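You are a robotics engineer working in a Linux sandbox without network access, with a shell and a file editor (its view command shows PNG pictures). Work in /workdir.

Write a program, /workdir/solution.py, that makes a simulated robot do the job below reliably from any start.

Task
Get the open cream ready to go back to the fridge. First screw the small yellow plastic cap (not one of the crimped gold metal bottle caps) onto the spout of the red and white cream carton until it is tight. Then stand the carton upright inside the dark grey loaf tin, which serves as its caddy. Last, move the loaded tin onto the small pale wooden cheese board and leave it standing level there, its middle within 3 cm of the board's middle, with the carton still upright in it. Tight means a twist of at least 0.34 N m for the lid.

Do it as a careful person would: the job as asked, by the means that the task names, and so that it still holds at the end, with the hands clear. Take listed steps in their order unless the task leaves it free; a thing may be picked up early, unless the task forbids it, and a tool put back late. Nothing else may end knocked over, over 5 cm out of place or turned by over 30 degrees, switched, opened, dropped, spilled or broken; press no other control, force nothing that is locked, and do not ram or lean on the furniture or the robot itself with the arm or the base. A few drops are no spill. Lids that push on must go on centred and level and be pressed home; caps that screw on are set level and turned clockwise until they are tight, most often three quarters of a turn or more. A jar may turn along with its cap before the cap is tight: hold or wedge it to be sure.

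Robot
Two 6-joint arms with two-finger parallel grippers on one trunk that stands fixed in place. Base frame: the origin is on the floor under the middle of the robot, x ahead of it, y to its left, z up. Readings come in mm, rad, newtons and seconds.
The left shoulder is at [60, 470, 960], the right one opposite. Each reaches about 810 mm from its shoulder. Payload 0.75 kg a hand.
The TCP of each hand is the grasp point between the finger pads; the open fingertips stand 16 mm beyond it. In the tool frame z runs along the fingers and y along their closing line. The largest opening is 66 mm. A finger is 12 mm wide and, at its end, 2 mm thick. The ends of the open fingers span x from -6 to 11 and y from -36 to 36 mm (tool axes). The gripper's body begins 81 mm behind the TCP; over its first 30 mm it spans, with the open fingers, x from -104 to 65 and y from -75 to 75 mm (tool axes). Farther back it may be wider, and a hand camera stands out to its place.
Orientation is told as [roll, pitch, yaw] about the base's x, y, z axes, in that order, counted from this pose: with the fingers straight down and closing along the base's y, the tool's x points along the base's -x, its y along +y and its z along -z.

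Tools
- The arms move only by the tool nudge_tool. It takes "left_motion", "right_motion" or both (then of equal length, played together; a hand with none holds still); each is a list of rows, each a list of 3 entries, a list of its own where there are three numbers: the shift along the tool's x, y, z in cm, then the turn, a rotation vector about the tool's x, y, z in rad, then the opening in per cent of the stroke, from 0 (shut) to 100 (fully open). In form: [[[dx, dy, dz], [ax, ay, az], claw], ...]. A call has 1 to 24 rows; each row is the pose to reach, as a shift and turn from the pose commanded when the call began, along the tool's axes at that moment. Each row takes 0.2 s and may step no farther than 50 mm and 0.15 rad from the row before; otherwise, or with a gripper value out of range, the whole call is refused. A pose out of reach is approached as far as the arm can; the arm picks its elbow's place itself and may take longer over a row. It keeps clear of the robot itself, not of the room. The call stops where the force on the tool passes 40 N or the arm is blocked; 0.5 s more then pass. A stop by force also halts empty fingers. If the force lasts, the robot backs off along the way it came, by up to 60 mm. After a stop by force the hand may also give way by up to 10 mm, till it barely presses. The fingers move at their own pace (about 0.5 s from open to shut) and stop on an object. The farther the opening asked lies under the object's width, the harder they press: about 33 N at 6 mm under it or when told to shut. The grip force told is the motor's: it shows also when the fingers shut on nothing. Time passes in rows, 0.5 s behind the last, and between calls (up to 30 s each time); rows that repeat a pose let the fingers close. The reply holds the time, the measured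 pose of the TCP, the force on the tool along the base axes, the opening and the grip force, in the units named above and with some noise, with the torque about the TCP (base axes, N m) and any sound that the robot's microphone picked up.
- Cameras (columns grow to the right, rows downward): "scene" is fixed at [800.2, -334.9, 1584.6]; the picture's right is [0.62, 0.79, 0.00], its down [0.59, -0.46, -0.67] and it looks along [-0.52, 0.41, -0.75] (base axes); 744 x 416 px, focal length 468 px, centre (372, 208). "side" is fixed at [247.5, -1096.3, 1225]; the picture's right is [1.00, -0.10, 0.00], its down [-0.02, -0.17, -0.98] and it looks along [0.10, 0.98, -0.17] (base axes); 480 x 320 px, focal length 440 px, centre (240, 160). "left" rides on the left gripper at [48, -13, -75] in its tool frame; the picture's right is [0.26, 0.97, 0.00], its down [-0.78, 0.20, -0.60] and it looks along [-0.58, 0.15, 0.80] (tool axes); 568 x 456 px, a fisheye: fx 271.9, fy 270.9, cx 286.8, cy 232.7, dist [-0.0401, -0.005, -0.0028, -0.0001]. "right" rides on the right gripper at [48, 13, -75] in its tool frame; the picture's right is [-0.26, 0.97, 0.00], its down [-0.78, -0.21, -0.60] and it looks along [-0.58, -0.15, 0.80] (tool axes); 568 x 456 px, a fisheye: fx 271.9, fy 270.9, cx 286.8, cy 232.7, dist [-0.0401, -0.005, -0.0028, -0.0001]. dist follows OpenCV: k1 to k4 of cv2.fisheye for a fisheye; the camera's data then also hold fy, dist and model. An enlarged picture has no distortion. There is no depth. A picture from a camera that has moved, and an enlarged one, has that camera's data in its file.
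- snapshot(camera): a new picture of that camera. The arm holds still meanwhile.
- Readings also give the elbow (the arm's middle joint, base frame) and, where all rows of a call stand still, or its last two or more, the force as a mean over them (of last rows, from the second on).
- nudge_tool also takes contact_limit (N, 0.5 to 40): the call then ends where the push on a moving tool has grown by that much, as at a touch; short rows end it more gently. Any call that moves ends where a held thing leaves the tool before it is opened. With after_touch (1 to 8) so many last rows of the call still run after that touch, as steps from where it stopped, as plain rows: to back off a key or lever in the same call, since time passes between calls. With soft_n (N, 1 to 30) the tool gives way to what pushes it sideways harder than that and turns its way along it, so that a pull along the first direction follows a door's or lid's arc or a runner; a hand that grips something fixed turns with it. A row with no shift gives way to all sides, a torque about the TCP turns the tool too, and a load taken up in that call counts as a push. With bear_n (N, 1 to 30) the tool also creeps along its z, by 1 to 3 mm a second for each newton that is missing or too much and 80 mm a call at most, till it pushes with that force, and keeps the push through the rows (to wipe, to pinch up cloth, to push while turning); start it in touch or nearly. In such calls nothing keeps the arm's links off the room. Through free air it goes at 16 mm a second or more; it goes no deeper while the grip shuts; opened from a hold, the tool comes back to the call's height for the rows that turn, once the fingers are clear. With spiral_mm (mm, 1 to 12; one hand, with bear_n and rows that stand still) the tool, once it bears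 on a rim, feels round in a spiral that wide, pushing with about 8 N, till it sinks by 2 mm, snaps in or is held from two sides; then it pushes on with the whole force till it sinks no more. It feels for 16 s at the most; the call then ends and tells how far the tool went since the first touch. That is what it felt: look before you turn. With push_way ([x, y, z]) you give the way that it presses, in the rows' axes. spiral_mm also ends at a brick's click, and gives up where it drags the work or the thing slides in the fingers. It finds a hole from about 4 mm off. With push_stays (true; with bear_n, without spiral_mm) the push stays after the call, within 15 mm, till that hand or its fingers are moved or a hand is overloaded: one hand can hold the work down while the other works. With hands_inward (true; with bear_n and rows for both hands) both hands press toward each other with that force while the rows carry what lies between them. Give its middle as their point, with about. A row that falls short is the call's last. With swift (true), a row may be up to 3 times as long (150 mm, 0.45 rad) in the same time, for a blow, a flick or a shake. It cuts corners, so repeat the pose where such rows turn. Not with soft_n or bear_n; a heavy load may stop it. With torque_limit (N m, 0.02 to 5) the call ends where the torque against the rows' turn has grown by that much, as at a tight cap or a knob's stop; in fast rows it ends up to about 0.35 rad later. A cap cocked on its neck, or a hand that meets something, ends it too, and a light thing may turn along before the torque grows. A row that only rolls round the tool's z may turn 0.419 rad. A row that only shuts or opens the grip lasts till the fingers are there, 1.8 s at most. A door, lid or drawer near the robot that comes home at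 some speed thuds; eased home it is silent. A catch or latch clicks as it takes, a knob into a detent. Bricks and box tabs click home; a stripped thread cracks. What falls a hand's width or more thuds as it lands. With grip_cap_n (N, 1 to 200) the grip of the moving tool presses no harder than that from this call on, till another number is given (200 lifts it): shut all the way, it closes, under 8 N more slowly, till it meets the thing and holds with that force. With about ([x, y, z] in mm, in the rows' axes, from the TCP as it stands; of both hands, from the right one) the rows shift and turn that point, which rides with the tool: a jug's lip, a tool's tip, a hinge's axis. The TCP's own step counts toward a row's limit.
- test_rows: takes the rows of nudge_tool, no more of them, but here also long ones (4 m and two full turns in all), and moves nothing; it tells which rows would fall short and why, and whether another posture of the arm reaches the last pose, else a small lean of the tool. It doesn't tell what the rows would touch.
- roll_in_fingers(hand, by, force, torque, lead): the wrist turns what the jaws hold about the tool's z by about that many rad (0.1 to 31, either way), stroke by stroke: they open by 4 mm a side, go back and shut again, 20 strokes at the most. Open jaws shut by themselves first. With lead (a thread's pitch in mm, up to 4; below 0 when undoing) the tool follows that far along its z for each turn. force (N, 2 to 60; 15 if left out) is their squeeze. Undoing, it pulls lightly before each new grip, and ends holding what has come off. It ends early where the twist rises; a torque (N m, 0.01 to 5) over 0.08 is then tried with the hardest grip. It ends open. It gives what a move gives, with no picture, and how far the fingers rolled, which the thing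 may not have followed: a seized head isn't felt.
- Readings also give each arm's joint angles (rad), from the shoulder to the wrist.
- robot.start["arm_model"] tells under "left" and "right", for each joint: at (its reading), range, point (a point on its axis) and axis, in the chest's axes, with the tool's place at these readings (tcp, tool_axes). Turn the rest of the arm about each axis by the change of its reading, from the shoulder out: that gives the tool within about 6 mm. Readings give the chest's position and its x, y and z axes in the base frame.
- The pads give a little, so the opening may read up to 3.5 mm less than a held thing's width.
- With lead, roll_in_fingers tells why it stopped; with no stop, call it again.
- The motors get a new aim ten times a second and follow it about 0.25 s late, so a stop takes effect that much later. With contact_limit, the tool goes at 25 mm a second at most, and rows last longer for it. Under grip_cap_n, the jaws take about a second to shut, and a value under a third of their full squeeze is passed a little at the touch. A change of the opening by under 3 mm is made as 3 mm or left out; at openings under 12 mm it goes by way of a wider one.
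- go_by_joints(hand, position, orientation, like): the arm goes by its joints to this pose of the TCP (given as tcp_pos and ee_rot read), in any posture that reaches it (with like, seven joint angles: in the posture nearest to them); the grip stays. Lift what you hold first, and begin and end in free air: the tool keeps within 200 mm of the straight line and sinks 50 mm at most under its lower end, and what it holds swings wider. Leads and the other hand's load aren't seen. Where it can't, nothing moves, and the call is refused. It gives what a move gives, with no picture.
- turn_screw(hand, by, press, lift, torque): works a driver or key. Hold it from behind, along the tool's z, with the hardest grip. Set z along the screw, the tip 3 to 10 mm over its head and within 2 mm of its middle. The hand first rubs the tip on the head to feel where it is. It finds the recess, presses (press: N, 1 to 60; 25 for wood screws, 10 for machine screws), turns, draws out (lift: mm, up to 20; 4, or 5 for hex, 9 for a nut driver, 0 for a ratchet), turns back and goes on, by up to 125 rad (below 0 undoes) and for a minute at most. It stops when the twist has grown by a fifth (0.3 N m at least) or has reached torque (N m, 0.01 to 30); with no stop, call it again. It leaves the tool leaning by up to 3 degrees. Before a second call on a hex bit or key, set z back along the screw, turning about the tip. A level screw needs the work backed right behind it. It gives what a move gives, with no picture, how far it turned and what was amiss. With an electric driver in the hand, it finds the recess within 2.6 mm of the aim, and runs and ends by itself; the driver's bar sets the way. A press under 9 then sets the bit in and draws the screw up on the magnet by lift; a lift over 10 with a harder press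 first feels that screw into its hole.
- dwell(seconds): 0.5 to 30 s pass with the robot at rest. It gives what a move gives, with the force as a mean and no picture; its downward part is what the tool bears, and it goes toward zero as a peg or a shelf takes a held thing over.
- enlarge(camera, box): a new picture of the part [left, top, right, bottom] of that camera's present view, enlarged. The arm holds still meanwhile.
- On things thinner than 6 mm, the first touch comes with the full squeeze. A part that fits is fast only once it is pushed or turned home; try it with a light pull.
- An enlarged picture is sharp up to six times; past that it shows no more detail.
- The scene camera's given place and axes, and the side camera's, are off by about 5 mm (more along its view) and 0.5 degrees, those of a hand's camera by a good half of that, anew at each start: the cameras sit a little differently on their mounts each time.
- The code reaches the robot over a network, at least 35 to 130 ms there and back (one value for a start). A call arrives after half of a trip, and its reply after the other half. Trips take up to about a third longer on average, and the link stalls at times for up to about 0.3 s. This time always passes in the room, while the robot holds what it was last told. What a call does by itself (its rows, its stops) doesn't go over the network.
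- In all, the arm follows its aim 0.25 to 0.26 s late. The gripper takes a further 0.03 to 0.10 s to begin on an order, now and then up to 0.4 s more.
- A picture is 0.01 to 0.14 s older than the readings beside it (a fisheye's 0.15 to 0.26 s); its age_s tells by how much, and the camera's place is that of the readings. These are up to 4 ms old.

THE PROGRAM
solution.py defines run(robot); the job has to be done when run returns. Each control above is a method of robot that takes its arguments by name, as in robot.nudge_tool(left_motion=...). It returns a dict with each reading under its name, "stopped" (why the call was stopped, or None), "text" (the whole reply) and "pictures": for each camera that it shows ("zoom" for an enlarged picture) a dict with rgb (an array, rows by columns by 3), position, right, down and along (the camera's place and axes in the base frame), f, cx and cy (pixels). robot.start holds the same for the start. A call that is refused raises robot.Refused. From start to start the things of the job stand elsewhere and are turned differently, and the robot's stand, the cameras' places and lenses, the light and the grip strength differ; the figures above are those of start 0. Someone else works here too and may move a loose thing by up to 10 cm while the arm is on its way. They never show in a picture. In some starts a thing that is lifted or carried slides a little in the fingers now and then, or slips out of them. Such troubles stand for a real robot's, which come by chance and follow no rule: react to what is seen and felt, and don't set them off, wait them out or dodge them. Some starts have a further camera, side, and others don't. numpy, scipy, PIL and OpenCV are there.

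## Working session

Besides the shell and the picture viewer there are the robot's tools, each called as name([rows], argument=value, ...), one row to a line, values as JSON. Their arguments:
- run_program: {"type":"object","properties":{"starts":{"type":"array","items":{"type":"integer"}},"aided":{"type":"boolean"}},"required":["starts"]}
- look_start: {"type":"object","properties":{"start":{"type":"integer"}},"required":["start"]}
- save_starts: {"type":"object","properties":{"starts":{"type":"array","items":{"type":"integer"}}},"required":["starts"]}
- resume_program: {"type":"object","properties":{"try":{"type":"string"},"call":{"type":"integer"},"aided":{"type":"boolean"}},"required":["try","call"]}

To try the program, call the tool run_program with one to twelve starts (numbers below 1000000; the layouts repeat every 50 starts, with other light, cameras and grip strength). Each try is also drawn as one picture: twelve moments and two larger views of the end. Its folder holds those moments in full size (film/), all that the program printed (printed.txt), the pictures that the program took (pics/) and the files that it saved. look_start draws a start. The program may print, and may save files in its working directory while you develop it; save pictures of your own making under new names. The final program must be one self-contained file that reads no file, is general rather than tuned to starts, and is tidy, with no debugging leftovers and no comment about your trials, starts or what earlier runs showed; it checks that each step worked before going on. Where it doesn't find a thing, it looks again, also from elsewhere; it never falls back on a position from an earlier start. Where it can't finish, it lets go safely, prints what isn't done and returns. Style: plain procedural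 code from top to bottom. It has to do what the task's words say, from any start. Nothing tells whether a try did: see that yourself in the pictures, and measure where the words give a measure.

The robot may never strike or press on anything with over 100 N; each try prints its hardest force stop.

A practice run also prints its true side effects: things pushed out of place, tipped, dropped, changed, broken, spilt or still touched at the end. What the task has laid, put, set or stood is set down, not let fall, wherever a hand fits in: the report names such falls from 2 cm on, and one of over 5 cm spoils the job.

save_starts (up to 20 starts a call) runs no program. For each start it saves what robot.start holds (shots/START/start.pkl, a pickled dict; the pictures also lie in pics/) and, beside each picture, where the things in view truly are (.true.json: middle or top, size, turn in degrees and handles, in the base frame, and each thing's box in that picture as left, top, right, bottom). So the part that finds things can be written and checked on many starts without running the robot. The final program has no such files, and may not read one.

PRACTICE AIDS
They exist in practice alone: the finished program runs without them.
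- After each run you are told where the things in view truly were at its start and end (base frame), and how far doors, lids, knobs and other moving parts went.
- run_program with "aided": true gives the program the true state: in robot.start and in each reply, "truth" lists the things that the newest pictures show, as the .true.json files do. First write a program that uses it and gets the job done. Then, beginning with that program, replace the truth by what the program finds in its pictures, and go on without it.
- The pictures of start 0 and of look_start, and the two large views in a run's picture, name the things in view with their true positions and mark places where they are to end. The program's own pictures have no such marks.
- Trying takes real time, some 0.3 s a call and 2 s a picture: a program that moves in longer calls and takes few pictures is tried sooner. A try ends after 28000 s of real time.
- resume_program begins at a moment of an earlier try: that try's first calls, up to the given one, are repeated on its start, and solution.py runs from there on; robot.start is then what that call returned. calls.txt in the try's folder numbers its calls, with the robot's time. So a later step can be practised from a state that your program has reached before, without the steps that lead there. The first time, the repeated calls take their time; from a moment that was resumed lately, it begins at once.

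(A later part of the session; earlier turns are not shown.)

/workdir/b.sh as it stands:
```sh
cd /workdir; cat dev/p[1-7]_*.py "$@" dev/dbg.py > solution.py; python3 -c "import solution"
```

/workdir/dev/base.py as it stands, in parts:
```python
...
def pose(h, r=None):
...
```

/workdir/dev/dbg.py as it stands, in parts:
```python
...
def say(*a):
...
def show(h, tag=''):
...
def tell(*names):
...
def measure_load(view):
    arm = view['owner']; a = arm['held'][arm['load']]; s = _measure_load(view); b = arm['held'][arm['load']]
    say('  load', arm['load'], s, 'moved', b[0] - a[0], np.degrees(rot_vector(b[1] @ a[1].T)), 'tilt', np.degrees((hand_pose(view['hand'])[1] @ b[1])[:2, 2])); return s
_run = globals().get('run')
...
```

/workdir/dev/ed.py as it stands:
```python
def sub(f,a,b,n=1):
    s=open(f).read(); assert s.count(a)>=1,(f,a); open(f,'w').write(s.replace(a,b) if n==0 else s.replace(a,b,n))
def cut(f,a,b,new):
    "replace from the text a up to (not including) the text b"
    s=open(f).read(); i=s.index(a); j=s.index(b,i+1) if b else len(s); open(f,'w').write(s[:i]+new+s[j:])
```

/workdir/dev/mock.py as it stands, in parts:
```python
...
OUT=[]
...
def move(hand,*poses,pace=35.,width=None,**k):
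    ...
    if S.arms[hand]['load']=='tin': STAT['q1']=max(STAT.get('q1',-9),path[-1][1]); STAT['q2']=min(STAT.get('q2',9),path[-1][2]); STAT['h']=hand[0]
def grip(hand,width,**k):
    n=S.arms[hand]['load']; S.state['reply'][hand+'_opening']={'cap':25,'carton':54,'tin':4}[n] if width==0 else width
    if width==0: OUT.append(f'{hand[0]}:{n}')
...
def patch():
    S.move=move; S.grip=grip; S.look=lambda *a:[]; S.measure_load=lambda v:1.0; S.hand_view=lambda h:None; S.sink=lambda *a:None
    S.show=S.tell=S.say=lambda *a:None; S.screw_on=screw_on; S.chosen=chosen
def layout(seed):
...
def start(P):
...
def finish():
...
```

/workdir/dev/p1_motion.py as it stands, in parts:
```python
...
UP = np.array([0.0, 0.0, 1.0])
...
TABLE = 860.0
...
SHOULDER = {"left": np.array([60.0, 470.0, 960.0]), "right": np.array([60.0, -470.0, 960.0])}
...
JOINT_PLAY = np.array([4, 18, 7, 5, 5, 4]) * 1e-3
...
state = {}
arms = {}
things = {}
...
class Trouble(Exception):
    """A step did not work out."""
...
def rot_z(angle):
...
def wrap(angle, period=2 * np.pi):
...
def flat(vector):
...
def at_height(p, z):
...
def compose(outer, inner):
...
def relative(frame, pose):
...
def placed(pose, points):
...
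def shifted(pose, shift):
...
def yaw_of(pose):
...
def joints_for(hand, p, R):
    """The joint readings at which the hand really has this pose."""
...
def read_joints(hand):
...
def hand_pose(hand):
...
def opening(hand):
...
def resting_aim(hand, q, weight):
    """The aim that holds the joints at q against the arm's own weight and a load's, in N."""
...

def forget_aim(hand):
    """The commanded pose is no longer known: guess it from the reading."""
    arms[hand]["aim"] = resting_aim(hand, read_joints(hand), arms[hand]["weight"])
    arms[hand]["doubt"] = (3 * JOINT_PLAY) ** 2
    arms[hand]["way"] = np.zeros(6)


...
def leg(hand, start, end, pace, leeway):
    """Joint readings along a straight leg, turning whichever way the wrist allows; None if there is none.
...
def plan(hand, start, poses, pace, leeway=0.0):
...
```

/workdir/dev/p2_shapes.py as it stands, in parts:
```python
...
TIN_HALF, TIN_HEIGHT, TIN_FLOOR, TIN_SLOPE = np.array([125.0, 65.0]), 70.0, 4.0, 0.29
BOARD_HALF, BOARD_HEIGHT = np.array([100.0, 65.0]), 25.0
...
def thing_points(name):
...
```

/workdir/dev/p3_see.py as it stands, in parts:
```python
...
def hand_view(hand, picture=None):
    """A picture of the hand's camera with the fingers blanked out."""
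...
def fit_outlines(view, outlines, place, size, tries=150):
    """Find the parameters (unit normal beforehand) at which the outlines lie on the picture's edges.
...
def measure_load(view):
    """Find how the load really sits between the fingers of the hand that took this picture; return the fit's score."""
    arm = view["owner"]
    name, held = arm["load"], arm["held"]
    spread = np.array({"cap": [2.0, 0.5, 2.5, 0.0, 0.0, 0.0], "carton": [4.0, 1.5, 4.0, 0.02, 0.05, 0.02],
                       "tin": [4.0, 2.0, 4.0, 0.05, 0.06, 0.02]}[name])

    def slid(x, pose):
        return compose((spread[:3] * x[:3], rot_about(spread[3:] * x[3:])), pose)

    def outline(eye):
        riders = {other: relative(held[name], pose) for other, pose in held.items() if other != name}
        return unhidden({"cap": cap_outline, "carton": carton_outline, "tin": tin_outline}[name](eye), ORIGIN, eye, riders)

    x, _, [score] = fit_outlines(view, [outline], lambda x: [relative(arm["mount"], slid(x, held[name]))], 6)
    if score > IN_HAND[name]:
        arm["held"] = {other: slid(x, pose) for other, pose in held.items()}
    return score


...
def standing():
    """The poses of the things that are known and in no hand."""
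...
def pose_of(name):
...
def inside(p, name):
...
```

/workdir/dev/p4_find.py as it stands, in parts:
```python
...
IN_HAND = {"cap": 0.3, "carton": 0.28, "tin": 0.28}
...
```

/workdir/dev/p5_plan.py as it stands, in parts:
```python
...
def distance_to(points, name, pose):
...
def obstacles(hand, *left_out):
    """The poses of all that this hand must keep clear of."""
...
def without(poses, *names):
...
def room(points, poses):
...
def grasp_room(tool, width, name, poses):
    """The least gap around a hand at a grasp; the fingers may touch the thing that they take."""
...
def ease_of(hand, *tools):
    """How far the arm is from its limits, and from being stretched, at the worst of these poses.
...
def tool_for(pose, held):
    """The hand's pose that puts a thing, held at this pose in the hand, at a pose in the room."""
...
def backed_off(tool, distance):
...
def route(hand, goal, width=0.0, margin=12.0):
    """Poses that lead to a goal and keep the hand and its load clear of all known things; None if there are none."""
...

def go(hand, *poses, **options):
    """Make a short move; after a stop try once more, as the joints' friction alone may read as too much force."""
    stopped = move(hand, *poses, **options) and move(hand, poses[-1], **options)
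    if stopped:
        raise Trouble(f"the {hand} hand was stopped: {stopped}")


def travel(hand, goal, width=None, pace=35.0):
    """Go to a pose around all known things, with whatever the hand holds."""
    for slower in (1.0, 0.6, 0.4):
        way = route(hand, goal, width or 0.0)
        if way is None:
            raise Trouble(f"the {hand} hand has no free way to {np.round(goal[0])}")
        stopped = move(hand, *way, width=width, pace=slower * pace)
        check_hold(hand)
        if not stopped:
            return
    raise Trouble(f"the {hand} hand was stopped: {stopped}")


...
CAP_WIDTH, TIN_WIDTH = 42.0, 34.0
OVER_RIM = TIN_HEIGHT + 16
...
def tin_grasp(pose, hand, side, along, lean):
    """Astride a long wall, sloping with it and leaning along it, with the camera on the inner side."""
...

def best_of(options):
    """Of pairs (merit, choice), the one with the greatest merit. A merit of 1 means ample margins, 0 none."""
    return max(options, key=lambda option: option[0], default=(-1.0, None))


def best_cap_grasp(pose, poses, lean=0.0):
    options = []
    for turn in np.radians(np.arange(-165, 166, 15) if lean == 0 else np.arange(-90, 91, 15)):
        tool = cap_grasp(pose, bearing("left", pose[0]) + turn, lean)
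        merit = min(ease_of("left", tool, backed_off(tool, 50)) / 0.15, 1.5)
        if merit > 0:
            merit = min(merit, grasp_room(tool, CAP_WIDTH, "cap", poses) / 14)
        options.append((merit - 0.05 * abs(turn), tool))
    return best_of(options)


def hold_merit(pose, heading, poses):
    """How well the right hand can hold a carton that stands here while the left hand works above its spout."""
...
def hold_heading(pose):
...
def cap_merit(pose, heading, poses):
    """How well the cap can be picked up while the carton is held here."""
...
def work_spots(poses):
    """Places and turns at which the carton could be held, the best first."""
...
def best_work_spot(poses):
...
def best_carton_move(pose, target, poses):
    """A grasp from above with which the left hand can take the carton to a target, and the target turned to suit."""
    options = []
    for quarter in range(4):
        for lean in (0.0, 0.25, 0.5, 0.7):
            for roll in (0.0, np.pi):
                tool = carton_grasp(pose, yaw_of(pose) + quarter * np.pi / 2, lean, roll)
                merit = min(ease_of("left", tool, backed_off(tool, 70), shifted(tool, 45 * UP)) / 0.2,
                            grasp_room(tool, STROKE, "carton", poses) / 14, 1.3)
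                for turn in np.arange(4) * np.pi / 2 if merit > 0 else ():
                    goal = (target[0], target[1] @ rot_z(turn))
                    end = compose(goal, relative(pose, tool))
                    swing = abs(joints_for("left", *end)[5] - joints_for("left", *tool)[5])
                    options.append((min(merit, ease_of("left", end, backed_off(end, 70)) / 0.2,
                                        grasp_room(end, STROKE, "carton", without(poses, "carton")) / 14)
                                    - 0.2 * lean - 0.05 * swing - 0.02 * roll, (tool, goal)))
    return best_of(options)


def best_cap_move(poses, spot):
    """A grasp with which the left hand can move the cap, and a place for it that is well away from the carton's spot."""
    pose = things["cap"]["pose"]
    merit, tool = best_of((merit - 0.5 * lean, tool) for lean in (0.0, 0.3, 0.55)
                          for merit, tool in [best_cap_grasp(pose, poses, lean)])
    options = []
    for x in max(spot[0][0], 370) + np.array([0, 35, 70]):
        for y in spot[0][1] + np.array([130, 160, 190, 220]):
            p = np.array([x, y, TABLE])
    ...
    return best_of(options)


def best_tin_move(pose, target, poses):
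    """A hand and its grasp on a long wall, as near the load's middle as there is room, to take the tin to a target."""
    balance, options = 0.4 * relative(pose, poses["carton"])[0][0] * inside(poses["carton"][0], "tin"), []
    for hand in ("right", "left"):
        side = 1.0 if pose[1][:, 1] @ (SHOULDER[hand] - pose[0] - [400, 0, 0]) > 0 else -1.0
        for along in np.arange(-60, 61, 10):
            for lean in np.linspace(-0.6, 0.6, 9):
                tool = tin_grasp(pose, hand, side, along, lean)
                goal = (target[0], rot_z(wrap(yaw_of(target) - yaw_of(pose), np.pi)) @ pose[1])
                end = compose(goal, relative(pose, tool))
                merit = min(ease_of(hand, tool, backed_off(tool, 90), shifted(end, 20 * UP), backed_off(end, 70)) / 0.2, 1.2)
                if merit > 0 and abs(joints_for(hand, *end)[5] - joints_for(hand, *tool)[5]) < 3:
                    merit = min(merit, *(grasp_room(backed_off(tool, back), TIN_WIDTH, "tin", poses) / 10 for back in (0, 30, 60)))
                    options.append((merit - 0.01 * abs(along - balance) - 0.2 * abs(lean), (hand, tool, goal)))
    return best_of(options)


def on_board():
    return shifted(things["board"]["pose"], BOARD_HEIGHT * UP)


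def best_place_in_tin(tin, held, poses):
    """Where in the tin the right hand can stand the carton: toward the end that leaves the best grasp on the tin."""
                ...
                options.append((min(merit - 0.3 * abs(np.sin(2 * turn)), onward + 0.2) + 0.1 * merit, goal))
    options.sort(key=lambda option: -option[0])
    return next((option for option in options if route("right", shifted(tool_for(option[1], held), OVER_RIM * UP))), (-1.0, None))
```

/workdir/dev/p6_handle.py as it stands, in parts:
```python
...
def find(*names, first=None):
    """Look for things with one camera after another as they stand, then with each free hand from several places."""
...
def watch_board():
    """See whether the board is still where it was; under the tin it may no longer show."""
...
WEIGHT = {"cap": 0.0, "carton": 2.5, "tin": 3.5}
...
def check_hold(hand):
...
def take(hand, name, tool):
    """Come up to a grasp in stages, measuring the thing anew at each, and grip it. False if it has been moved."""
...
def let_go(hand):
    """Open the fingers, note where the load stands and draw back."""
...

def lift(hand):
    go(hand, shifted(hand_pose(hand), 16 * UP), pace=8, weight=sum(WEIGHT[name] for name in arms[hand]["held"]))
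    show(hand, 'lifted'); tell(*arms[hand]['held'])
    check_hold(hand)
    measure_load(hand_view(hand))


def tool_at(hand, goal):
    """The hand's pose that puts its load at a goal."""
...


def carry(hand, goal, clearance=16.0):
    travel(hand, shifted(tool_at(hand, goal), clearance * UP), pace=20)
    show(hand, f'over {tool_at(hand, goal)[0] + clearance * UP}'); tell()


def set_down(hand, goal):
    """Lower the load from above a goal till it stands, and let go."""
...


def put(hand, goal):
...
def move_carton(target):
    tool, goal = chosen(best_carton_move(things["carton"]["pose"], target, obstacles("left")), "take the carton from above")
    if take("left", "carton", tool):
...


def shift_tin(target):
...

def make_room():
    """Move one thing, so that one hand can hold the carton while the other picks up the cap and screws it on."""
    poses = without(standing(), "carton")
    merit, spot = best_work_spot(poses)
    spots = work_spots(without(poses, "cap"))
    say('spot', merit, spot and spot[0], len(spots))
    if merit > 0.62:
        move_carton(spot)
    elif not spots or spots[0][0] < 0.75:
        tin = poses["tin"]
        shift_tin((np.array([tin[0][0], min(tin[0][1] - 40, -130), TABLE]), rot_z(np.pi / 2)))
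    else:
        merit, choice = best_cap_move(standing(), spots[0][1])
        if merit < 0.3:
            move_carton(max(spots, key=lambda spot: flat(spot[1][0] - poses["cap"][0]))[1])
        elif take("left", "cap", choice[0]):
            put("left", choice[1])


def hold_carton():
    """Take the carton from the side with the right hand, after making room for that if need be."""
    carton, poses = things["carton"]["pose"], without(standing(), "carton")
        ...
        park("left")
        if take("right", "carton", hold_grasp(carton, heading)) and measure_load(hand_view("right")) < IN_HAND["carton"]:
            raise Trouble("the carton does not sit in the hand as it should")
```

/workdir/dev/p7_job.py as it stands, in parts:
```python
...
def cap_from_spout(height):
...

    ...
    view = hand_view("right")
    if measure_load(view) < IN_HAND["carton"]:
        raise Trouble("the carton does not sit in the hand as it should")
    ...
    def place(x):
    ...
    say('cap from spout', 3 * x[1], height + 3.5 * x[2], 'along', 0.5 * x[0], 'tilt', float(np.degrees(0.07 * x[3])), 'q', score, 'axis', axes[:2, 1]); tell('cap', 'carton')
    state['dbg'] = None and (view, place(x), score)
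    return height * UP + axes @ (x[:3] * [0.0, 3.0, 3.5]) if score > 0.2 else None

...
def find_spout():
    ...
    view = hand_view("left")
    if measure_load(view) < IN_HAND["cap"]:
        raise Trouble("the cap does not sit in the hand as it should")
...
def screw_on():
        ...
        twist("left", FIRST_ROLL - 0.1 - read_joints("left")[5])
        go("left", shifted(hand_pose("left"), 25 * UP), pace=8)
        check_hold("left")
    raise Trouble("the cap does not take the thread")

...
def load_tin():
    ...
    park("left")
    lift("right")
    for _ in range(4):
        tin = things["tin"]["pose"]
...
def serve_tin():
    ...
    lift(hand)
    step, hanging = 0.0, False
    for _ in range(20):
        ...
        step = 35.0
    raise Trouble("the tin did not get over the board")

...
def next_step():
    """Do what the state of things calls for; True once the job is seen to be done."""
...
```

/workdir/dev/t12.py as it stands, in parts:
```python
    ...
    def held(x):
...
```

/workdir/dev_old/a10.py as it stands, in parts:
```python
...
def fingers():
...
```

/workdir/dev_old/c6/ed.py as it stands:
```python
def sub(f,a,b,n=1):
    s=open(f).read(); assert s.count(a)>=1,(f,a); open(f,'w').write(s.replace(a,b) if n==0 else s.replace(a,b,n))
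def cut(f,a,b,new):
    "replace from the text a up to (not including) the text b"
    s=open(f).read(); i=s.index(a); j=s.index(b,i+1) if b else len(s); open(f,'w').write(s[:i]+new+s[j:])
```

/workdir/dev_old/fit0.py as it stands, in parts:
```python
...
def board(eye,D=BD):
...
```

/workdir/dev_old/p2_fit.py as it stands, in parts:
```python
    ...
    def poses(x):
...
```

```bash
cd /workdir/dev; cat > /tmp/e1.py <<'E'
import sys; sys.path.insert(0,'.')
from ed import *
cut('p1_motion.py','def forget_aim','def grip','''def reset_aim(hand, aim):
    """Start afresh from an aim that is only roughly known."""
    arms[hand].update(aim=aim, doubt=(3 * JOINT_PLAY) ** 2, way=np.zeros(6))


''')
sub('p1_motion.py','            forget_aim(hand)\n','            reset_aim(hand, read_joints(hand))\n')
sub('p3_see.py','        forget_aim(hand)\n','        reset_aim(hand, resting_aim(hand, read_joints(hand), 0.0))\n')
cut('p3_see.py','    x, _, [score] = fit_outlines(view, [outline], lambda x: [relative(arm["mount"]','\n\n# -----','''    for sag in (0, 12, 24) if name == "carton" else (0,):
        guess = {other: shifted(pose, -sag * hand_pose(view["hand"])[1][2]) for other, pose in held.items()}
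        x, _, [score] = fit_outlines(view, [outline], lambda x: [relative(arm["mount"], slid(x, guess[name]))], 6)
        if score > IN_HAND[name] + 0.1 * bool(sag):
            arm["held"] = {other: slid(x, pose) for other, pose in guess.items()}
            return True
    return False
''')
sub('p3_see.py',"""took this picture; return the fit's score.""","""took this picture; False if it does not show.""")
sub('p6_handle.py','and measure_load(hand_view("right")) < IN_HAND["carton"]:','and not measure_load(hand_view("right")):')
sub('p7_job.py','if measure_load(view) < IN_HAND["carton"]:','if not measure_load(view):')
sub('p7_job.py','if measure_load(view) < IN_HAND["cap"]:','if not measure_load(view):')
sub('p3_see.py','''        if score > IN_HAND[name] + 0.1 * bool(sag):''','''        state['dbg'] = (score, sag)
        if score > IN_HAND[name] + 0.1 * bool(sag):''')
sub('dbg.py',"say('  load', arm['load'], s,","say('  load', arm['load'], state['dbg'][0],")
sub('p7_job.py',"    state['dbg'] = None and (view, place(x), score)\n","")
sub('p5_plan.py','for lean in (0.0, 0.25, 0.5, 0.7):','for lean in (0.0, 0.25, 0.5, 0.7, 0.95, 1.2):')
cut('p5_plan.py','def best_tin_move','def on_board','''def best_tin_move(pose, target, poses):
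    """A hand and its grasp on a long wall, as near the load's middle as there is room, to take the tin to a target.

    An arm that reaches far can still hold the loaded tin, but it can hardly lift it."""
    balance, options = 0.4 * relative(pose, poses["carton"])[0][0] * inside(poses["carton"][0], "tin"), []
    goal = (target[0], rot_z(wrap(yaw_of(target) - yaw_of(pose), np.pi)) @ pose[1])
    for hand in ("right", "left"):
        side = 1.0 if pose[1][:, 1] @ (SHOULDER[hand] - pose[0] - [400, 0, 0]) > 0 else -1.0
        for along in np.arange(-60, 61, 10):
            for lean in np.linspace(-0.75, 0.75, 11):
                tool = tin_grasp(pose, hand, side, along, lean)
                end = compose(goal, relative(pose, tool))
                first, last = joints_for(hand, *tool), joints_for(hand, *end)
                merit = min(ease_of(hand, tool, backed_off(tool, 90), shifted(end, 20 * UP), backed_off(end, 70)) / 0.2, 1.2)
                if merit > 0 and abs(last[5] - first[5]) < 3:
                    merit = min(merit, *(grasp_room(backed_off(tool, back), TIN_WIDTH, "tin", poses) / 10 for back in (0, 30, 60)))
                    merit *= np.interp(first[1], [0.45, 0.65], [1.0, 0.45])
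                    options.append((merit - 0.01 * abs(along - balance) - 0.2 * abs(lean), (hand, tool, goal)))
    return best_of(options)


''')
cut('p6_handle.py','def carry(','def set_down','''def carry(hand, goal, clearance=16.0):
    travel(hand, shifted(tool_at(hand, goal), clearance * UP), pace=20 if arms[hand]["load"] == "cap" else 13)
    show(hand, f'over {tool_at(hand, goal)[0] + clearance * UP}'); tell()


''')
cut('p6_handle.py','def lift(','def tool_at','''def lift(hand, height=16.0):
    """Raise the load straight up, and see how it sits in the fingers."""
    go(hand, shifted(hand_pose(hand), height * UP), pace=8, weight=sum(WEIGHT[name] for name in arms[hand]["held"]))
    show(hand, 'lifted'); tell(*arms[hand]['held'])
    check_hold(hand)
    measure_load(hand_view(hand))


''')
sub('p7_job.py','''    lift("right")
    for _ in range(4):''','''    lift("right", TIN_FLOOR + OVER_RIM)
    for _ in range(4):''')
cut('p5_plan.py','def go(','def travel','''def go(hand, *poses, **options):
    """Make a short move; after a stop try once more, as the joints' friction alone may read as too much force."""
    for way in (poses, poses[-1:]):
        stopped = move(hand, *way, **options)
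        check_hold(hand)
        if not stopped:
            return
    raise Trouble(f"the {hand} hand was stopped: {stopped}")


''')
sub('p6_handle.py','''    show(hand, 'lifted'); tell(*arms[hand]['held'])
    check_hold(hand)
''','''    show(hand, 'lifted'); tell(*arms[hand]['held'])
''')
sub('p6_handle.py','''tell(*arms[hand]['held'])
    check_hold(hand)
    let_go(hand)''','''tell(*arms[hand]['held'])
    let_go(hand)''')
sub('p7_job.py','''        go("left", shifted(hand_pose("left"), 25 * UP), pace=8)
        check_hold("left")
''','''        go("left", shifted(hand_pose("left"), 25 * UP), pace=8)
''')
cut('p7_job.py','    step, hanging = 0.0, False','    raise Trouble("the tin did not get over','''    hanging = False
    for _ in range(20):
        if opening(hand) > 6.2 and not hanging:
            arms[hand]["held"] = {name: shifted(pose, -16 * gripped["tin"][1][:, 2]) for name, pose in gripped.items()}
            hanging = True
            say('hangs from rim', pose_of('tin')[0]); tell('tin')
        watch_board()
        board, (p, R) = things["board"]["pose"], pose_of("tin")
        below = (at_height(p, TABLE), rot_z(yaw_of((p, R))))
        rest, turn = board[0] - below[0], wrap(yaw_of(board) - yaw_of(below), np.pi)
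        if hanging and distance_to(placed(below, thing_points("tin")), "board", board) > 3:
            set_down(hand, below)
            return find("tin", "carton", first=hand)
        if max(flat(rest), 80 * abs(turn)) < 6:
            return set_down(hand, (board[0] + BOARD_HEIGHT * UP, rot_z(turn) @ below[1]))
        clear = p[2] > TABLE + BOARD_HEIGHT + (22 if hanging else 8)
        share = clear * min(1.0, 35 / max(flat(rest), 150 * abs(turn)))
        carry(hand, (below[0] + share * rest + BOARD_HEIGHT * UP, rot_z(share * turn) @ below[1]), 42.0 if hanging else 22.0)
        if opening(hand) < 6.2 and not hanging:
            measure_load(hand_view(hand))
''')
E
python3 /tmp/e1.py; cd ..; sh b.sh; sed -i 's/S.measure_load=lambda v:1.0/S.measure_load=lambda v:True/; s/STAT\[.q1.\]=max/STAT.setdefault("lift",path[-1][1]); STAT["q1"]=max/; s/or STAT\[.q1.\]>0.58/or STAT["lift"]>0.5 or STAT["q1"]>0.68/; s/q1 %.0f q2 %.0f.%(STAT\[.h.\],/lift %.0f q1 %.0f q2 %.0f'"'"'%(STAT["h"],np.degrees(STAT["lift"]),/' dev/mock.py
(python3 dev/mock.py 0 100 > /tmp/m1.txt 2>&1 &  python3 dev/mock.py 100 200 > /tmp/m2.txt 2>&1; wait); cat /tmp/m1.txt /tmp/m2.txt | cut -c1-260
```

```text
13 board [563.   6.] cap [458. 266.] tin [ 411. -228.] carton [534. 198.] 1 l:carton r:carton l:cap r:tin r lift -2 q1 39 q2 65 2s
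19 board [525.  25.] cap [420. 285.] tin [348. -94.] carton [421. 198.] 77 l:carton r:carton l:cap l:tin l lift 31 q1 31 q2 75 2s
28 board [566.  -2.] cap [461. 258.] tin [ 421. -238.] carton [404. 274.] 72 l:carton r:carton l:cap r:tin r lift -1 q1 40 q2 64 2s
41 board [550.  27.] cap [400. 279.] tin [ 348. -102.] carton [510. 231.] 19 l:carton r:carton l:cap l:tin l lift 31 q1 33 q2 72 3s
43 board [505.  93.] cap [437. 290.] tin [ 362. -244.] carton [360. 241.] 45 l:carton r:carton l:cap r:tin r lift -12 q1 39 q2 65 2s
52 board [609. -47.] cap [436. 214.] tin [397. -52.] carton [538. 135.] 6 l:carton r:carton l:cap r:tin r lift 13 q1 40 q2 65 4s
72 board [542.  61.] cap [420. 257.] tin [ 361. -235.] carton [434. 162.] 77 l:carton r:carton l:cap [take the tin 0.44] r:tin r lift -12 q1 40 q2 65 2s
76 board [584.  25.] cap [469. 243.] tin [ 404. -228.] carton [400. 183.] 78 l:carton r:carton l:cap [take the tin 0.33] r:tin r lift -5 q1 40 q2 64 2s
84 board [525.  20.] cap [420. 280.] tin [354. -83.] carton [403. 195.] 89 l:carton r:carton l:cap l:tin l lift 29 q1 32 q2 74 2s
98 board [ 525. -132.] cap [420. 128.] tin [ 370. -225.] carton [362. 297.] 31 l:carton l:carton l:carton l:carton l:carton l:carton l:carton l:carton l:carton l:carton l:carton l:carton l:carton l:carton LOOP {} 28s
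bad 1 of 100
124 board [525.  39.] cap [420. 299.] tin [ 369. -178.] carton [514. 270.] 78 l:carton r:carton l:cap r:tin r lift -3 q1 39 q2 65 2s
151 board [ 565. -115.] cap [460. 145.] tin [410. -35.] carton [397. 293.] 15 r:tin l:carton l:cap l:carton r:carton l:cap r:tin r lift 24 q1 27 q2 82 5s
181 board [564.  34.] cap [459. 294.] tin [ 345. -295.] carton [356.  59.] 29 r:carton l:cap [take the tin 0.39] r:tin r lift -19 q1 39 q2 66 1s
183 board [ 566. -133.] cap [461. 127.] tin [409. -41.] carton [485. 201.] 11 l:carton l:carton l:carton l:carton l:carton l:carton l:carton l:carton l:carton l:carton l:carton l:carton l:carton l:carton LOOP {} 16s
187 board [602. -52.] cap [420. 183.] tin [ 363. -144.] carton [514. 187.] 66 l:carton r:carton l:cap r:tin r lift -1 q1 40 q2 64 3s
192 board [555.  13.] cap [450. 273.] tin [ 399. -147.] carton [341. 246.] 63 l:carton r:carton l:cap r:tin r lift 3 q1 40 q2 64 3s
197 board [600. -10.] cap [453. 264.] tin [ 393. -137.] carton [521. 305.] 8 l:carton r:carton l:cap r:tin r lift 1 q1 40 q2 64 2s
bad 1 of 100
```

```bash
cd /workdir; cat > /tmp/d1.py <<'E'
import sys; sys.path.insert(0,'/workdir/dev')
from mock import *
patch()
for seed in (98,183,151):
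    P=layout(seed); start(P); print('---',seed)
    for k in range(3):
        poses=S.without(S.standing(),'carton'); c=S.things['carton']['pose']; h=S.hold_heading(c)
        m,spot=S.best_work_spot(poses); spots=S.work_spots(S.without(poses,'cap'))
        print('carton',c[0][:2],'cap',poses['cap'][0][:2],'hold %.2f cap %.2f'%(S.hold_merit(c,h,poses),S.cap_merit(c,h,poses)),'spot %.2f'%m,spot and spot[0],'free',len(spots),spots and ('%.2f'%spots[0][0],spots[0][1][0]),
          'grasp',['%.2f'%S.best_cap_grasp(poses['cap'],S.standing(),l)[0] for l in (0,.3,.55)],'capmove',spots and '%.2f'%S.best_cap_move(S.standing(),spots[0][1])[0])
        S.next_step()
E
python3 /tmp/d1.py
```

```text
--- 98
carton [362. 297.] cap [420. 128.] hold -1.31 cap 1.50 spot 0.33 [360.  62. 860.] free 174 ('1.50', array([360., 146., 860.])) grasp ['1.50', '1.50', '1.50'] capmove 0.15
carton [360. 202.] cap [420. 128.] hold 0.66 cap -0.72 spot 0.33 [360.  62. 860.] free 174 ('1.50', array([360., 146., 860.])) grasp ['0.35', '-0.69', '0.50'] capmove 0.27
carton [360. 202.] cap [420. 128.] hold 0.66 cap -0.72 spot 0.33 [360.  62. 860.] free 174 ('1.50', array([360., 146., 860.])) grasp ['0.35', '-0.69', '0.50'] capmove 0.27
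--- 183
carton [485. 201.] cap [461. 127.] hold -1.31 cap -1.44 spot -0.66 [399. 160. 860.] free 31 ('0.75', array([399., 174., 860.])) grasp ['-0.39', '-0.48', '-0.26'] capmove -0.47
carton [399. 188.] cap [461. 127.] hold 0.66 cap -0.74 spot -0.66 [399. 160. 860.] free 31 ('0.75', array([399., 174., 860.])) grasp ['0.12', '-0.90', '-0.83'] capmove 0.03
carton [399. 188.] cap [461. 127.] hold 0.66 cap -0.74 spot -0.66 [399. 160. 860.] free 31 ('0.75', array([399., 174., 860.])) grasp ['0.12', '-0.90', '-0.83'] capmove 0.03
--- 151
carton [397. 293.] cap [460. 145.] hold -1.31 cap 1.28 spot -0.66 [397. 188. 860.] free 29 ('0.74', array([397., 146., 860.])) grasp ['1.28', '1.47', '1.49'] capmove 0.52
carton [397. 293.] cap [460. 145.] hold -1.31 cap 1.32 spot 0.12 [397.  90. 860.] free 84 ('1.24', array([397., 146., 860.])) grasp ['1.32', '1.50', '1.50'] capmove -0.48
carton [397.  90.] cap [460. 145.] hold 0.45 cap -0.21 spot 0.12 [397.  90. 860.] free 84 ('1.24', array([397., 146., 860.])) grasp ['-0.06', '1.01', '1.45'] capmove 1.11
```

```bash
cd /workdir/dev; cat > /tmp/e1.py <<'E'
import sys; sys.path.insert(0,'.')
from ed import *
cut('p6_handle.py','def make_room','def hold_carton','''def make_room():
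    """Move one thing, so that one hand can hold the carton while the other picks up the cap and screws it on."""
    poses = standing()
    merit, spot = best_work_spot(without(poses, "carton"))
    say('spot', merit, spot and spot[0])
    if merit > 0.62:
        return move_carton(spot)
    spots = work_spots(without(poses, "carton", "cap"))
    if "cap" in poses and spots and spots[0][0] > 0.75:
        merit, choice = best_cap_move(poses, spots[0][1])
        if merit > 0.3:
            if take("left", "cap", choice[0]):
                put("left", choice[1])
            return
    if poses["tin"][0][1] > -115 or not spots:
        shift_tin((np.array([poses["tin"][0][0], min(poses["tin"][0][1] - 40, -130), TABLE]), rot_z(np.pi / 2)))
    else:
        move_carton(max((spot for _, spot in spots), key=lambda spot: min(flat(spot[0] - pose[0]) for pose in poses.values())))


''')
sub('p5_plan.py','''    for x in max(spot[0][0], 370) + np.array([0, 35, 70]):
        for y in spot[0][1] + np.array([130, 160, 190, 220]):''','''    for x in max(spot[0][0], 370) + np.array([0, 35, 70, 110]):
        for y in spot[0][1] + np.array([130, 160, 190, 220, 260]):''')
E
python3 /tmp/e1.py; cd ..; sh b.sh; sed -i 's/or STAT\["lift"\]>0.5 or STAT\["q1"\]>0.68/or STAT["lift"]>0.56/' dev/mock.py
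(python3 dev/mock.py 0 190 > /tmp/m1.txt 2>&1 &  python3 dev/mock.py 190 380 > /tmp/m2.txt 2>&1; wait); cat /tmp/m1.txt /tmp/m2.txt | cut -c1-260
```

```text
72 board [542.  61.] cap [420. 257.] tin [ 361. -235.] carton [434. 162.] 77 l:carton r:carton l:cap [take the tin 0.44] r:tin r lift -12 q1 40 q2 65 2s
76 board [584.  25.] cap [469. 243.] tin [ 404. -228.] carton [400. 183.] 78 l:carton r:carton l:cap [take the tin 0.33] r:tin r lift -5 q1 40 q2 64 2s
181 board [564.  34.] cap [459. 294.] tin [ 345. -295.] carton [356.  59.] 29 r:carton l:cap [take the tin 0.39] r:tin r lift -19 q1 39 q2 66 1s
bad 0 of 190
210 board [554.  63.] cap [420. 271.] tin [374.  72.] carton [517. 296.] 53 r:tin l:carton r:carton l:cap [take the tin 0.34] r:tin r lift 28 q1 40 q2 64 2s
221 board [ 539. -135.] cap [434. 125.] tin [ 384. -158.] carton [500.  27.] 89 l:cap l:carton TROUBLE the left hand has no free way to [370. 142. 966.] {} 2s
252 board [560.  40.] cap [455. 300.] tin [ 410. -234.] carton [468. 185.] 62 l:carton r:carton l:cap [take the tin 0.39] r:tin r lift -4 q1 39 q2 66 1s
256 board [574.  39.] cap [469. 299.] tin [ 414. -202.] carton [408.  84.] 75 l:carton r:carton l:cap [take the tin 0.21] r:tin r lift -3 q1 40 q2 64 1s
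289 board [654. -34.] cap [465. 255.] tin [398.  84.] carton [412. 281.] 59 l:tin l:carton r:carton l:cap [stand the carton in the tin 0.05] TROUBLE there is no room to stand the carton in the tin l lift 8 q1 39 q2 72 2s
347 board [601.  25.] cap [420. 229.] tin [ 355. -186.] carton [525. 265.] 37 l:carton r:carton l:cap [stand the carton in the tin 0.38] [take the tin 0.06] TROUBLE there is no room to take the tin {} 2s
362 board [592. -15.] cap [420. 213.] tin [ 360. -198.] carton [443. 139.] 22 l:carton r:carton l:cap [take the tin 0.44] r:tin r lift -7 q1 44 q2 57 2s
bad 3 of 190
```

```bash
cd /workdir; cat > /tmp/d1.py <<'E'
import sys; sys.path.insert(0,'/workdir/dev')
from mock import *
patch()
np.set_printoptions(precision=2)
P=layout(221); start(P); finish(); print(OUT)
print(np.degrees(S.read_joints('left')), S.hand_pose('left')[0], np.degrees(np.arccos(-S.hand_pose('left')[1][2,2])))
m,spot=S.best_work_spot(S.without(S.standing(),'carton')); m2,(tool,goal)=S.best_carton_move(S.things['carton']['pose'],spot,S.obstacles('left')); print(m,m2,goal[0],S.things['cap']['pose'][0])
end=S.shifted(S.tool_at('left',goal),16*S.UP); print(np.degrees(S.joints_for('left',*end)), np.degrees(S.yaw_of(goal)-S.yaw_of(P['carton'])))
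for z in (0,18,40,70,100): print(z,S.plan('left',S.hand_pose('left'),[S.shifted(S.hand_pose('left'),z*S.UP),S.shifted(end,z*S.UP),end],25.) is not None)
# far cartons
bad=0
g=np.random.default_rng(0)
for k in range(60):
    P=layout(k); b=P['board'][0]
    P['carton']=(np.array([g.uniform(500,560),b[1]+g.uniform(150,200),860.]),S.rot_z(g.uniform(0,7)))
    if S.room(S.placed(P['carton'],S.thing_points('carton')),S.without(P,'carton'))<10: continue
    start(P); ok=finish()
    if not ok or '[' in ' '.join(OUT): print(k,P['carton'][0][:2],np.degrees(S.yaw_of(P['carton']))%90,OUT)
E
python3 /tmp/d1.py
```

```text
['l:cap', 'l:carton', 'TROUBLE the left hand has no free way to [370. 142. 966.]']
[-29.4   38.66  74.5  -78.99  56.79 -75.53] [500.56  33.23 966.31] 68.75493541569882
1.4282960853459303 0.8855887131731354 [374.47 146.   860.  ] [444.47 276.   860.  ]
[-69.29  33.92  83.19  61.23  97.83  56.85] -226.81901819029844
0 False
18 False
40 False
70 False
100 False
0 [538.22  23.98] 16.433269953255486 ['l:cap', 'l:carton', 'TROUBLE the left hand has no free way to [371. 142. 966.]']
```

```bash
cd /workdir/dev; cat > /tmp/e1.py <<'E'
import sys; sys.path.insert(0,'.')
from ed import *
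cut('p5_plan.py','def best_of','def best_cap_grasp','''def best_of(options, works=lambda choice: True):
    """Of pairs (merit, choice), the one with the greatest merit that works. A merit of 1 means ample margins, 0 none."""
    return next((option for option in sorted(options, key=lambda option: -option[0]) if works(option[1])), (-1.0, None))


def can_carry(hand, pose, tool, goal):
    """Tell whether the joints allow a thing that is gripped at this pose to go straight to a goal."""
    return leg(hand, shifted(tool, 16 * UP), shifted(compose(goal, relative(pose, tool)), 16 * UP), 25.0, 0.0) is not None


''')
sub('p5_plan.py','''- 0.02 * roll, (tool, goal)))
    return best_of(options)''','''- 0.02 * roll, (tool, goal)))
    return best_of(options, lambda choice: can_carry("left", pose, *choice))''')
cut('p5_plan.py','    options.sort(key=lambda option: -option[0])',None,'''    return best_of(options, lambda goal: route("right", shifted(tool_for(goal, held), OVER_RIM * UP)))
''')
sub('p5_plan.py','"""A grasp from above with which the left hand','"""A grasp with which the left hand')
sub('p6_handle.py','"take the carton from above"','"move the carton"')
E
python3 /tmp/e1.py; cd ..; sh b.sh; python3 /tmp/d1.py | tail -8
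```

```text
['l:cap', 'l:carton', 'r:carton', 'l:cap', 'r:tin']
[-58.9  -31.36 117.23   1.57  88.62 -15.89] [ 175.  290. 1070.] 5.729577951308264Traceback (most recent call last):
  File "/tmp/d1.py", line 7, in <module>
    m,spot=S.best_work_spot(S.without(S.standing(),'carton')); m2,(tool,goal)=S.best_carton_move(S.things['carton']['pose'],spot,S.obstacles('left')); print(m,m2,goal[0],S.things['cap']['pose'][0])
                                                                  ^^^^^^^^^^^
TypeError: cannot unpack non-iterable NoneType object
```

```bash
cd /workdir; sed -i '5,9d' /tmp/d1.py; python3 /tmp/d1.py | tail -8
```

```text
(no output)
```

run_program(starts=[2,12,13,16,17,18,19,51,55,56,58,60], aided=true)

```text
start 2: the program ran to its end; ended at 179 s after 122 calls; force stops 0; side effects: none; picture: runs/030_start2/film.png
truly, at the start (base frame, mm): light cream carton middle [411.0, 125.0, 926.0], turned 130.0 degrees; loaf tin top [373.0, -174.0, 864.0], turned 90.0 degrees; loaf tin middle [373.0, -174.0, 895.0], turned 90.0 degrees; cheese board middle [525.0, -53.0, 872.0], turned 90.0 degrees; lid middle [420.0, 207.0, 865.0], turned 90.0 degrees; butter dish middle [650.0, 67.0, 872.0], turned 90.0 degrees
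truly, at the end (base frame, mm): light cream carton middle [517.0, 4.0, 955.0], turned 83.0 degrees; loaf tin top [524.0, -52.0, 889.0], turned 90.0 degrees; loaf tin middle [524.0, -52.0, 920.0], turned 90.0 degrees; cheese board middle [525.0, -53.0, 872.0], turned 90.0 degrees; lid middle [517.0, 4.0, 1020.0], turned -97.0 degrees
done

start 12: the program ran to its end; ended at 384 s after 262 calls; force stops 7, the hardest at 40 N; side effects: none; picture: runs/030_start12/film.png
truly, at the start (base frame, mm): light cream carton middle [393.0, 64.0, 926.0], turned -143.0 degrees; loaf tin top [347.0, -123.0, 864.0], turned 90.0 degrees; loaf tin middle [347.0, -123.0, 895.0], turned 90.0 degrees; cheese board middle [525.0, -10.0, 872.0], turned 90.0 degrees; lid middle [420.0, 250.0, 865.0], turned 90.0 degrees; butter dish middle [650.0, 110.0, 872.0], turned 90.0 degrees
truly, at the end (base frame, mm): light cream carton middle [512.0, 52.0, 955.0], turned -178.0 degrees; loaf tin top [525.0, -7.0, 889.0], turned 92.0 degrees; loaf tin middle [525.0, -7.0, 920.0], turned 92.0 degrees; cheese board middle [525.0, -10.0, 872.0], turned 90.0 degrees; lid middle [512.0, 52.0, 1020.0], turned -54.0 degrees
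trouble: the tin was not found
trouble: the right hand was stopped: stopped in row 6 (right hand): the force on the tool passed its limit at 40 N (the readings are from after the stop); the commanded pose is now the measured one
trouble: the right hand was stopped: stopped in row 7 (right hand): the force on the tool passed its limit at 40 N (the readings are from after the stop); the commanded pose is now the measured one
done

start 13: the program ran to its end; ended at 197 s after 127 calls; force stops 0; side effects: none; picture: runs/030_start13/film.png
truly, at the start (base frame, mm): light cream carton middle [438.0, 99.0, 926.0], turned 24.0 degrees; loaf tin top [349.0, -192.0, 864.0], turned 90.0 degrees; loaf tin middle [349.0, -192.0, 895.0], turned 90.0 degrees; cheese board middle [498.0, -90.0, 872.0], turned 90.0 degrees; kitchen scale tare button middle [615.0, 756.0, 879.0], slid to -0.0 (shut 0.0, open 2.0); kitchen scale middle [670.0, 670.0, 869.0], turned 180.0 degrees; lid middle [393.0, 170.0, 865.0], turned 90.0 degrees
truly, at the end (base frame, mm): light cream carton middle [489.0, -37.0, 955.0], turned 1.0 degrees; loaf tin top [499.0, -92.0, 889.0], turned 91.0 degrees; loaf tin middle [499.0, -92.0, 920.0], turned 91.0 degrees; cheese board middle [498.0, -90.0, 872.0], turned 90.0 degrees; lid middle [489.0, -37.0, 1020.0], turned -90.0 degrees
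truly, parts that move: kitchen scale tare button slides from 0 (shut) to 2 (open) mm: -0 at the start, -0 to -0 on the way, -0 at the end
done

start 16: the program ran to its end; ended at 191 s after 118 calls; force stops 0; side effects: none; picture: runs/030_start16/film.png
truly, at the start (base frame, mm): light cream carton middle [517.0, 284.0, 926.0], turned -4.0 degrees; loaf tin top [377.0, -51.0, 864.0], turned 90.0 degrees; loaf tin middle [377.0, -51.0, 895.0], turned 90.0 degrees; cheese board middle [525.0, 33.0, 872.0], turned 90.0 degrees; lid middle [420.0, 293.0, 865.0], turned 90.0 degrees; butter dish middle [650.0, 153.0, 872.0], turned 90.0 degrees; endive leaf middle [665.0, -107.0, 865.0], turned -166.0 degrees; endive leaf middle [670.0, 15.0, 865.0], turned 148.0 degrees
truly, at the end (base frame, mm): light cream carton middle [511.0, -22.0, 955.0], turned -93.0 degrees; loaf tin top [527.0, 30.0, 889.0], turned 86.0 degrees; loaf tin middle [527.0, 30.0, 920.0], turned 86.0 degrees; cheese board middle [525.0, 33.0, 872.0], turned 90.0 degrees; lid middle [511.0, -22.0, 1020.0], turned -113.0 degrees
done

start 17: the program ran to its end; ended at 190 s after 127 calls; force stops 0; side effects: none; picture: runs/030_start17/film.png
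truly, at the start (base frame, mm): light cream carton middle [496.0, 109.0, 926.0], turned 137.0 degrees; loaf tin top [354.0, -233.0, 864.0], turned 90.0 degrees; loaf tin middle [354.0, -233.0, 895.0], turned 90.0 degrees; cheese board middle [525.0, -62.0, 872.0], turned 90.0 degrees; kitchen scale tare button middle [615.0, 756.0, 879.0], slid to -0.0 (shut 0.0, open 2.0); kitchen scale middle [670.0, 670.0, 869.0], turned 180.0 degrees
truly, at the end (base frame, mm): light cream carton middle [517.0, -4.0, 955.0], turned 92.0 degrees; loaf tin top [525.0, -58.0, 889.0], turned 91.0 degrees; loaf tin middle [525.0, -58.0, 920.0], turned 91.0 degrees; cheese board middle [525.0, -62.0, 872.0], turned 90.0 degrees
truly, parts that move: kitchen scale tare button slides from 0 (shut) to 2 (open) mm: -0 at the start, -0 to -0 on the way, -0 at the end
done

start 18: the program ran to its end; ended at 193 s after 120 calls; force stops 0; side effects: none; picture: runs/030_start18/film.png
truly, at the start (base frame, mm): light cream carton middle [503.0, 216.0, 926.0], turned -124.0 degrees; loaf tin top [359.0, -208.0, 864.0], turned 90.0 degrees; loaf tin middle [359.0, -208.0, 895.0], turned 90.0 degrees; cheese board middle [525.0, -91.0, 872.0], turned 90.0 degrees; kitchen scale tare button middle [615.0, 706.0, 879.0], slid to -0.0 (shut 0.0, open 2.0); lid middle [420.0, 169.0, 865.0], turned 90.0 degrees; kitchen scale middle [670.0, 620.0, 869.0], turned 180.0 degrees
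truly, at the end (base frame, mm): light cream carton middle [526.0, -31.0, 955.0], turned 173.0 degrees; loaf tin top [528.0, -89.0, 889.0], turned 94.0 degrees; loaf tin middle [528.0, -89.0, 920.0], turned 94.0 degrees; cheese board middle [525.0, -91.0, 872.0], turned 90.0 degrees; lid middle [526.0, -31.0, 1020.0], turned -120.0 degrees
truly, parts that move: kitchen scale tare button slides from 0 (shut) to 2 (open) mm: -0 at the start, -0 to -0 on the way, -0 at the end
done

start 19: the program ran to its end; ended at 357 s after 356 calls; force stops 0; side effects: none; picture: runs/030_start19/film.png
truly, at the start (base frame, mm): light cream carton middle [544.0, 23.0, 926.0], turned -161.0 degrees; loaf tin top [396.0, -180.0, 864.0], turned 90.0 degrees; loaf tin middle [396.0, -180.0, 895.0], turned 90.0 degrees; cheese board middle [541.0, -140.0, 872.0], turned 90.0 degrees; lid middle [436.0, 120.0, 865.0], turned 90.0 degrees; kitchen scale tare button middle [665.0, 706.0, 879.0], slid to -0.0 (shut 0.0, open 2.0); kitchen scale middle [720.0, 620.0, 869.0], turned -180.0 degrees
truly, at the end (base frame, mm): light cream carton middle [544.0, 23.0, 926.0], turned -161.0 degrees; loaf tin top [396.0, -180.0, 864.0], turned 90.0 degrees; loaf tin middle [396.0, -180.0, 895.0], turned 90.0 degrees; cheese board middle [541.0, -140.0, 872.0], turned 90.0 degrees; lid middle [436.0, 120.0, 865.0], turned 90.0 degrees
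truly, parts that move: kitchen scale tare button slides from 0 (shut) to 2 (open) mm: -0 at the start, -0 to -0 on the way, -0 at the end
not done: the cap is not screwed on tight; the carton does not stand in the tin; the tin does not stand on the board

start 51: the program ran to its end; ended at 303 s after 214 calls; force stops 1, the hardest at 40 N; side effects: none; picture: runs/030_start51/film.png
truly, at the start (base frame, mm): light cream carton middle [492.0, 52.0, 926.0], turned -22.0 degrees; loaf tin top [350.0, -200.0, 864.0], turned 90.0 degrees; loaf tin middle [350.0, -200.0, 895.0], turned 90.0 degrees; cheese board middle [494.0, -140.0, 872.0], turned 90.0 degrees; kitchen scale tare button middle [615.0, 706.0, 879.0], slid to -0.0 (shut 0.0, open 2.0); lid middle [389.0, 120.0, 865.0], turned 90.0 degrees; kitchen scale middle [670.0, 620.0, 869.0], turned 180.0 degrees; endive leaf middle [639.0, -158.0, 865.0], turned 148.0 degrees; butter dish middle [619.0, -20.0, 872.0], turned 90.0 degrees; endive leaf middle [634.0, -280.0, 865.0], turned -166.0 degrees; endive leaf middle [669.0, -225.0, 865.0], turned 170.0 degrees
truly, at the end (base frame, mm): light cream carton middle [486.0, -79.0, 955.0], turned 9.0 degrees; loaf tin top [497.0, -135.0, 889.0], turned 92.0 degrees; loaf tin middle [497.0, -135.0, 920.0], turned 92.0 degrees; cheese board middle [494.0, -140.0, 872.0], turned 90.0 degrees; lid middle [486.0, -79.0, 1020.0], turned -19.0 degrees
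truly, parts that move: kitchen scale tare button slides from 0 (shut) to 2 (open) mm: -0 at the start, -0 to -0 on the way, -0 at the end
done

start 55: the program ran to its end; ended at 196 s after 129 calls; force stops 0; side effects: none; picture: runs/030_start55/film.png
truly, at the start (base frame, mm): light cream carton middle [354.0, 127.0, 926.0], turned 84.0 degrees; loaf tin top [403.0, -257.0, 864.0], turned 90.0 degrees; loaf tin middle [403.0, -257.0, 895.0], turned 90.0 degrees; cheese board middle [554.0, -90.0, 872.0], turned 90.0 degrees; lid middle [449.0, 170.0, 865.0], turned 90.0 degrees
truly, at the end (base frame, mm): light cream carton middle [547.0, -34.0, 955.0], turned 92.0 degrees; loaf tin top [555.0, -88.0, 889.0], turned 91.0 degrees; loaf tin middle [555.0, -88.0, 920.0], turned 91.0 degrees; cheese board middle [554.0, -90.0, 872.0], turned 90.0 degrees
done

start 56: the program ran to its end; ended at 226 s after 136 calls; force stops 0; side effects: none; picture: runs/030_start56/film.png
truly, at the start (base frame, mm): light cream carton middle [421.0, 172.0, 926.0], turned 167.0 degrees; loaf tin top [432.0, -30.0, 864.0], turned 90.0 degrees; loaf tin middle [432.0, -30.0, 895.0], turned 90.0 degrees; cheese board middle [575.0, -26.0, 872.0], turned 90.0 degrees; lid middle [470.0, 234.0, 865.0], turned 90.0 degrees
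truly, at the end (base frame, mm): light cream carton middle [571.0, 30.0, 955.0], turned 67.0 degrees; loaf tin top [576.0, -27.0, 889.0], turned 91.0 degrees; loaf tin middle [576.0, -27.0, 920.0], turned 91.0 degrees; cheese board middle [575.0, -26.0, 872.0], turned 90.0 degrees
done

start 58: the program ran to its end; ended at 223 s after 138 calls; force stops 0; side effects: none; picture: runs/030_start58/film.png
truly, at the start (base frame, mm): light cream carton middle [520.0, 33.0, 926.0], turned 177.0 degrees; loaf tin top [398.0, -92.0, 864.0], turned 90.0 degrees; loaf tin middle [398.0, -92.0, 895.0], turned 90.0 degrees; cheese board middle [552.0, -140.0, 872.0], turned 90.0 degrees; kitchen scale tare button middle [615.0, 706.0, 879.0], slid to -0.0 (shut 0.0, open 2.0); lid middle [447.0, 120.0, 865.0], turned 90.0 degrees; kitchen scale middle [670.0, 620.0, 869.0], turned 180.0 degrees
truly, at the end (base frame, mm): light cream carton middle [539.0, -82.0, 955.0], turned -178.0 degrees; loaf tin top [551.0, -138.0, 889.0], turned 92.0 degrees; loaf tin middle [551.0, -138.0, 920.0], turned 92.0 degrees; cheese board middle [552.0, -140.0, 872.0], turned 90.0 degrees; lid middle [539.0, -82.0, 1020.0], turned -48.0 degrees
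truly, parts that move: kitchen scale tare button slides from 0 (shut) to 2 (open) mm: -0 at the start, -0 to -0 on the way, -0 at the end
done

start 60: the program ran to its end; ended at 212 s after 135 calls; force stops 0; side effects: none; picture: runs/030_start60/film.png
truly, at the start (base frame, mm): light cream carton middle [362.0, 175.0, 926.0], turned -85.0 degrees; loaf tin top [369.0, 3.0, 864.0], turned 90.0 degrees; loaf tin middle [369.0, 3.0, 895.0], turned 90.0 degrees; cheese board middle [525.0, -70.0, 872.0], turned 90.0 degrees; lid middle [420.0, 190.0, 865.0], turned 90.0 degrees; butter dish middle [650.0, 50.0, 872.0], turned 90.0 degrees
truly, at the end (base frame, mm): light cream carton middle [517.0, -12.0, 955.0], turned -88.0 degrees; loaf tin top [528.0, -69.0, 889.0], turned 91.0 degrees; loaf tin middle [528.0, -69.0, 920.0], turned 91.0 degrees; cheese board middle [525.0, -70.0, 872.0], turned 90.0 degrees; lid middle [517.0, -12.0, 1020.0], turned -81.0 degrees
done
```

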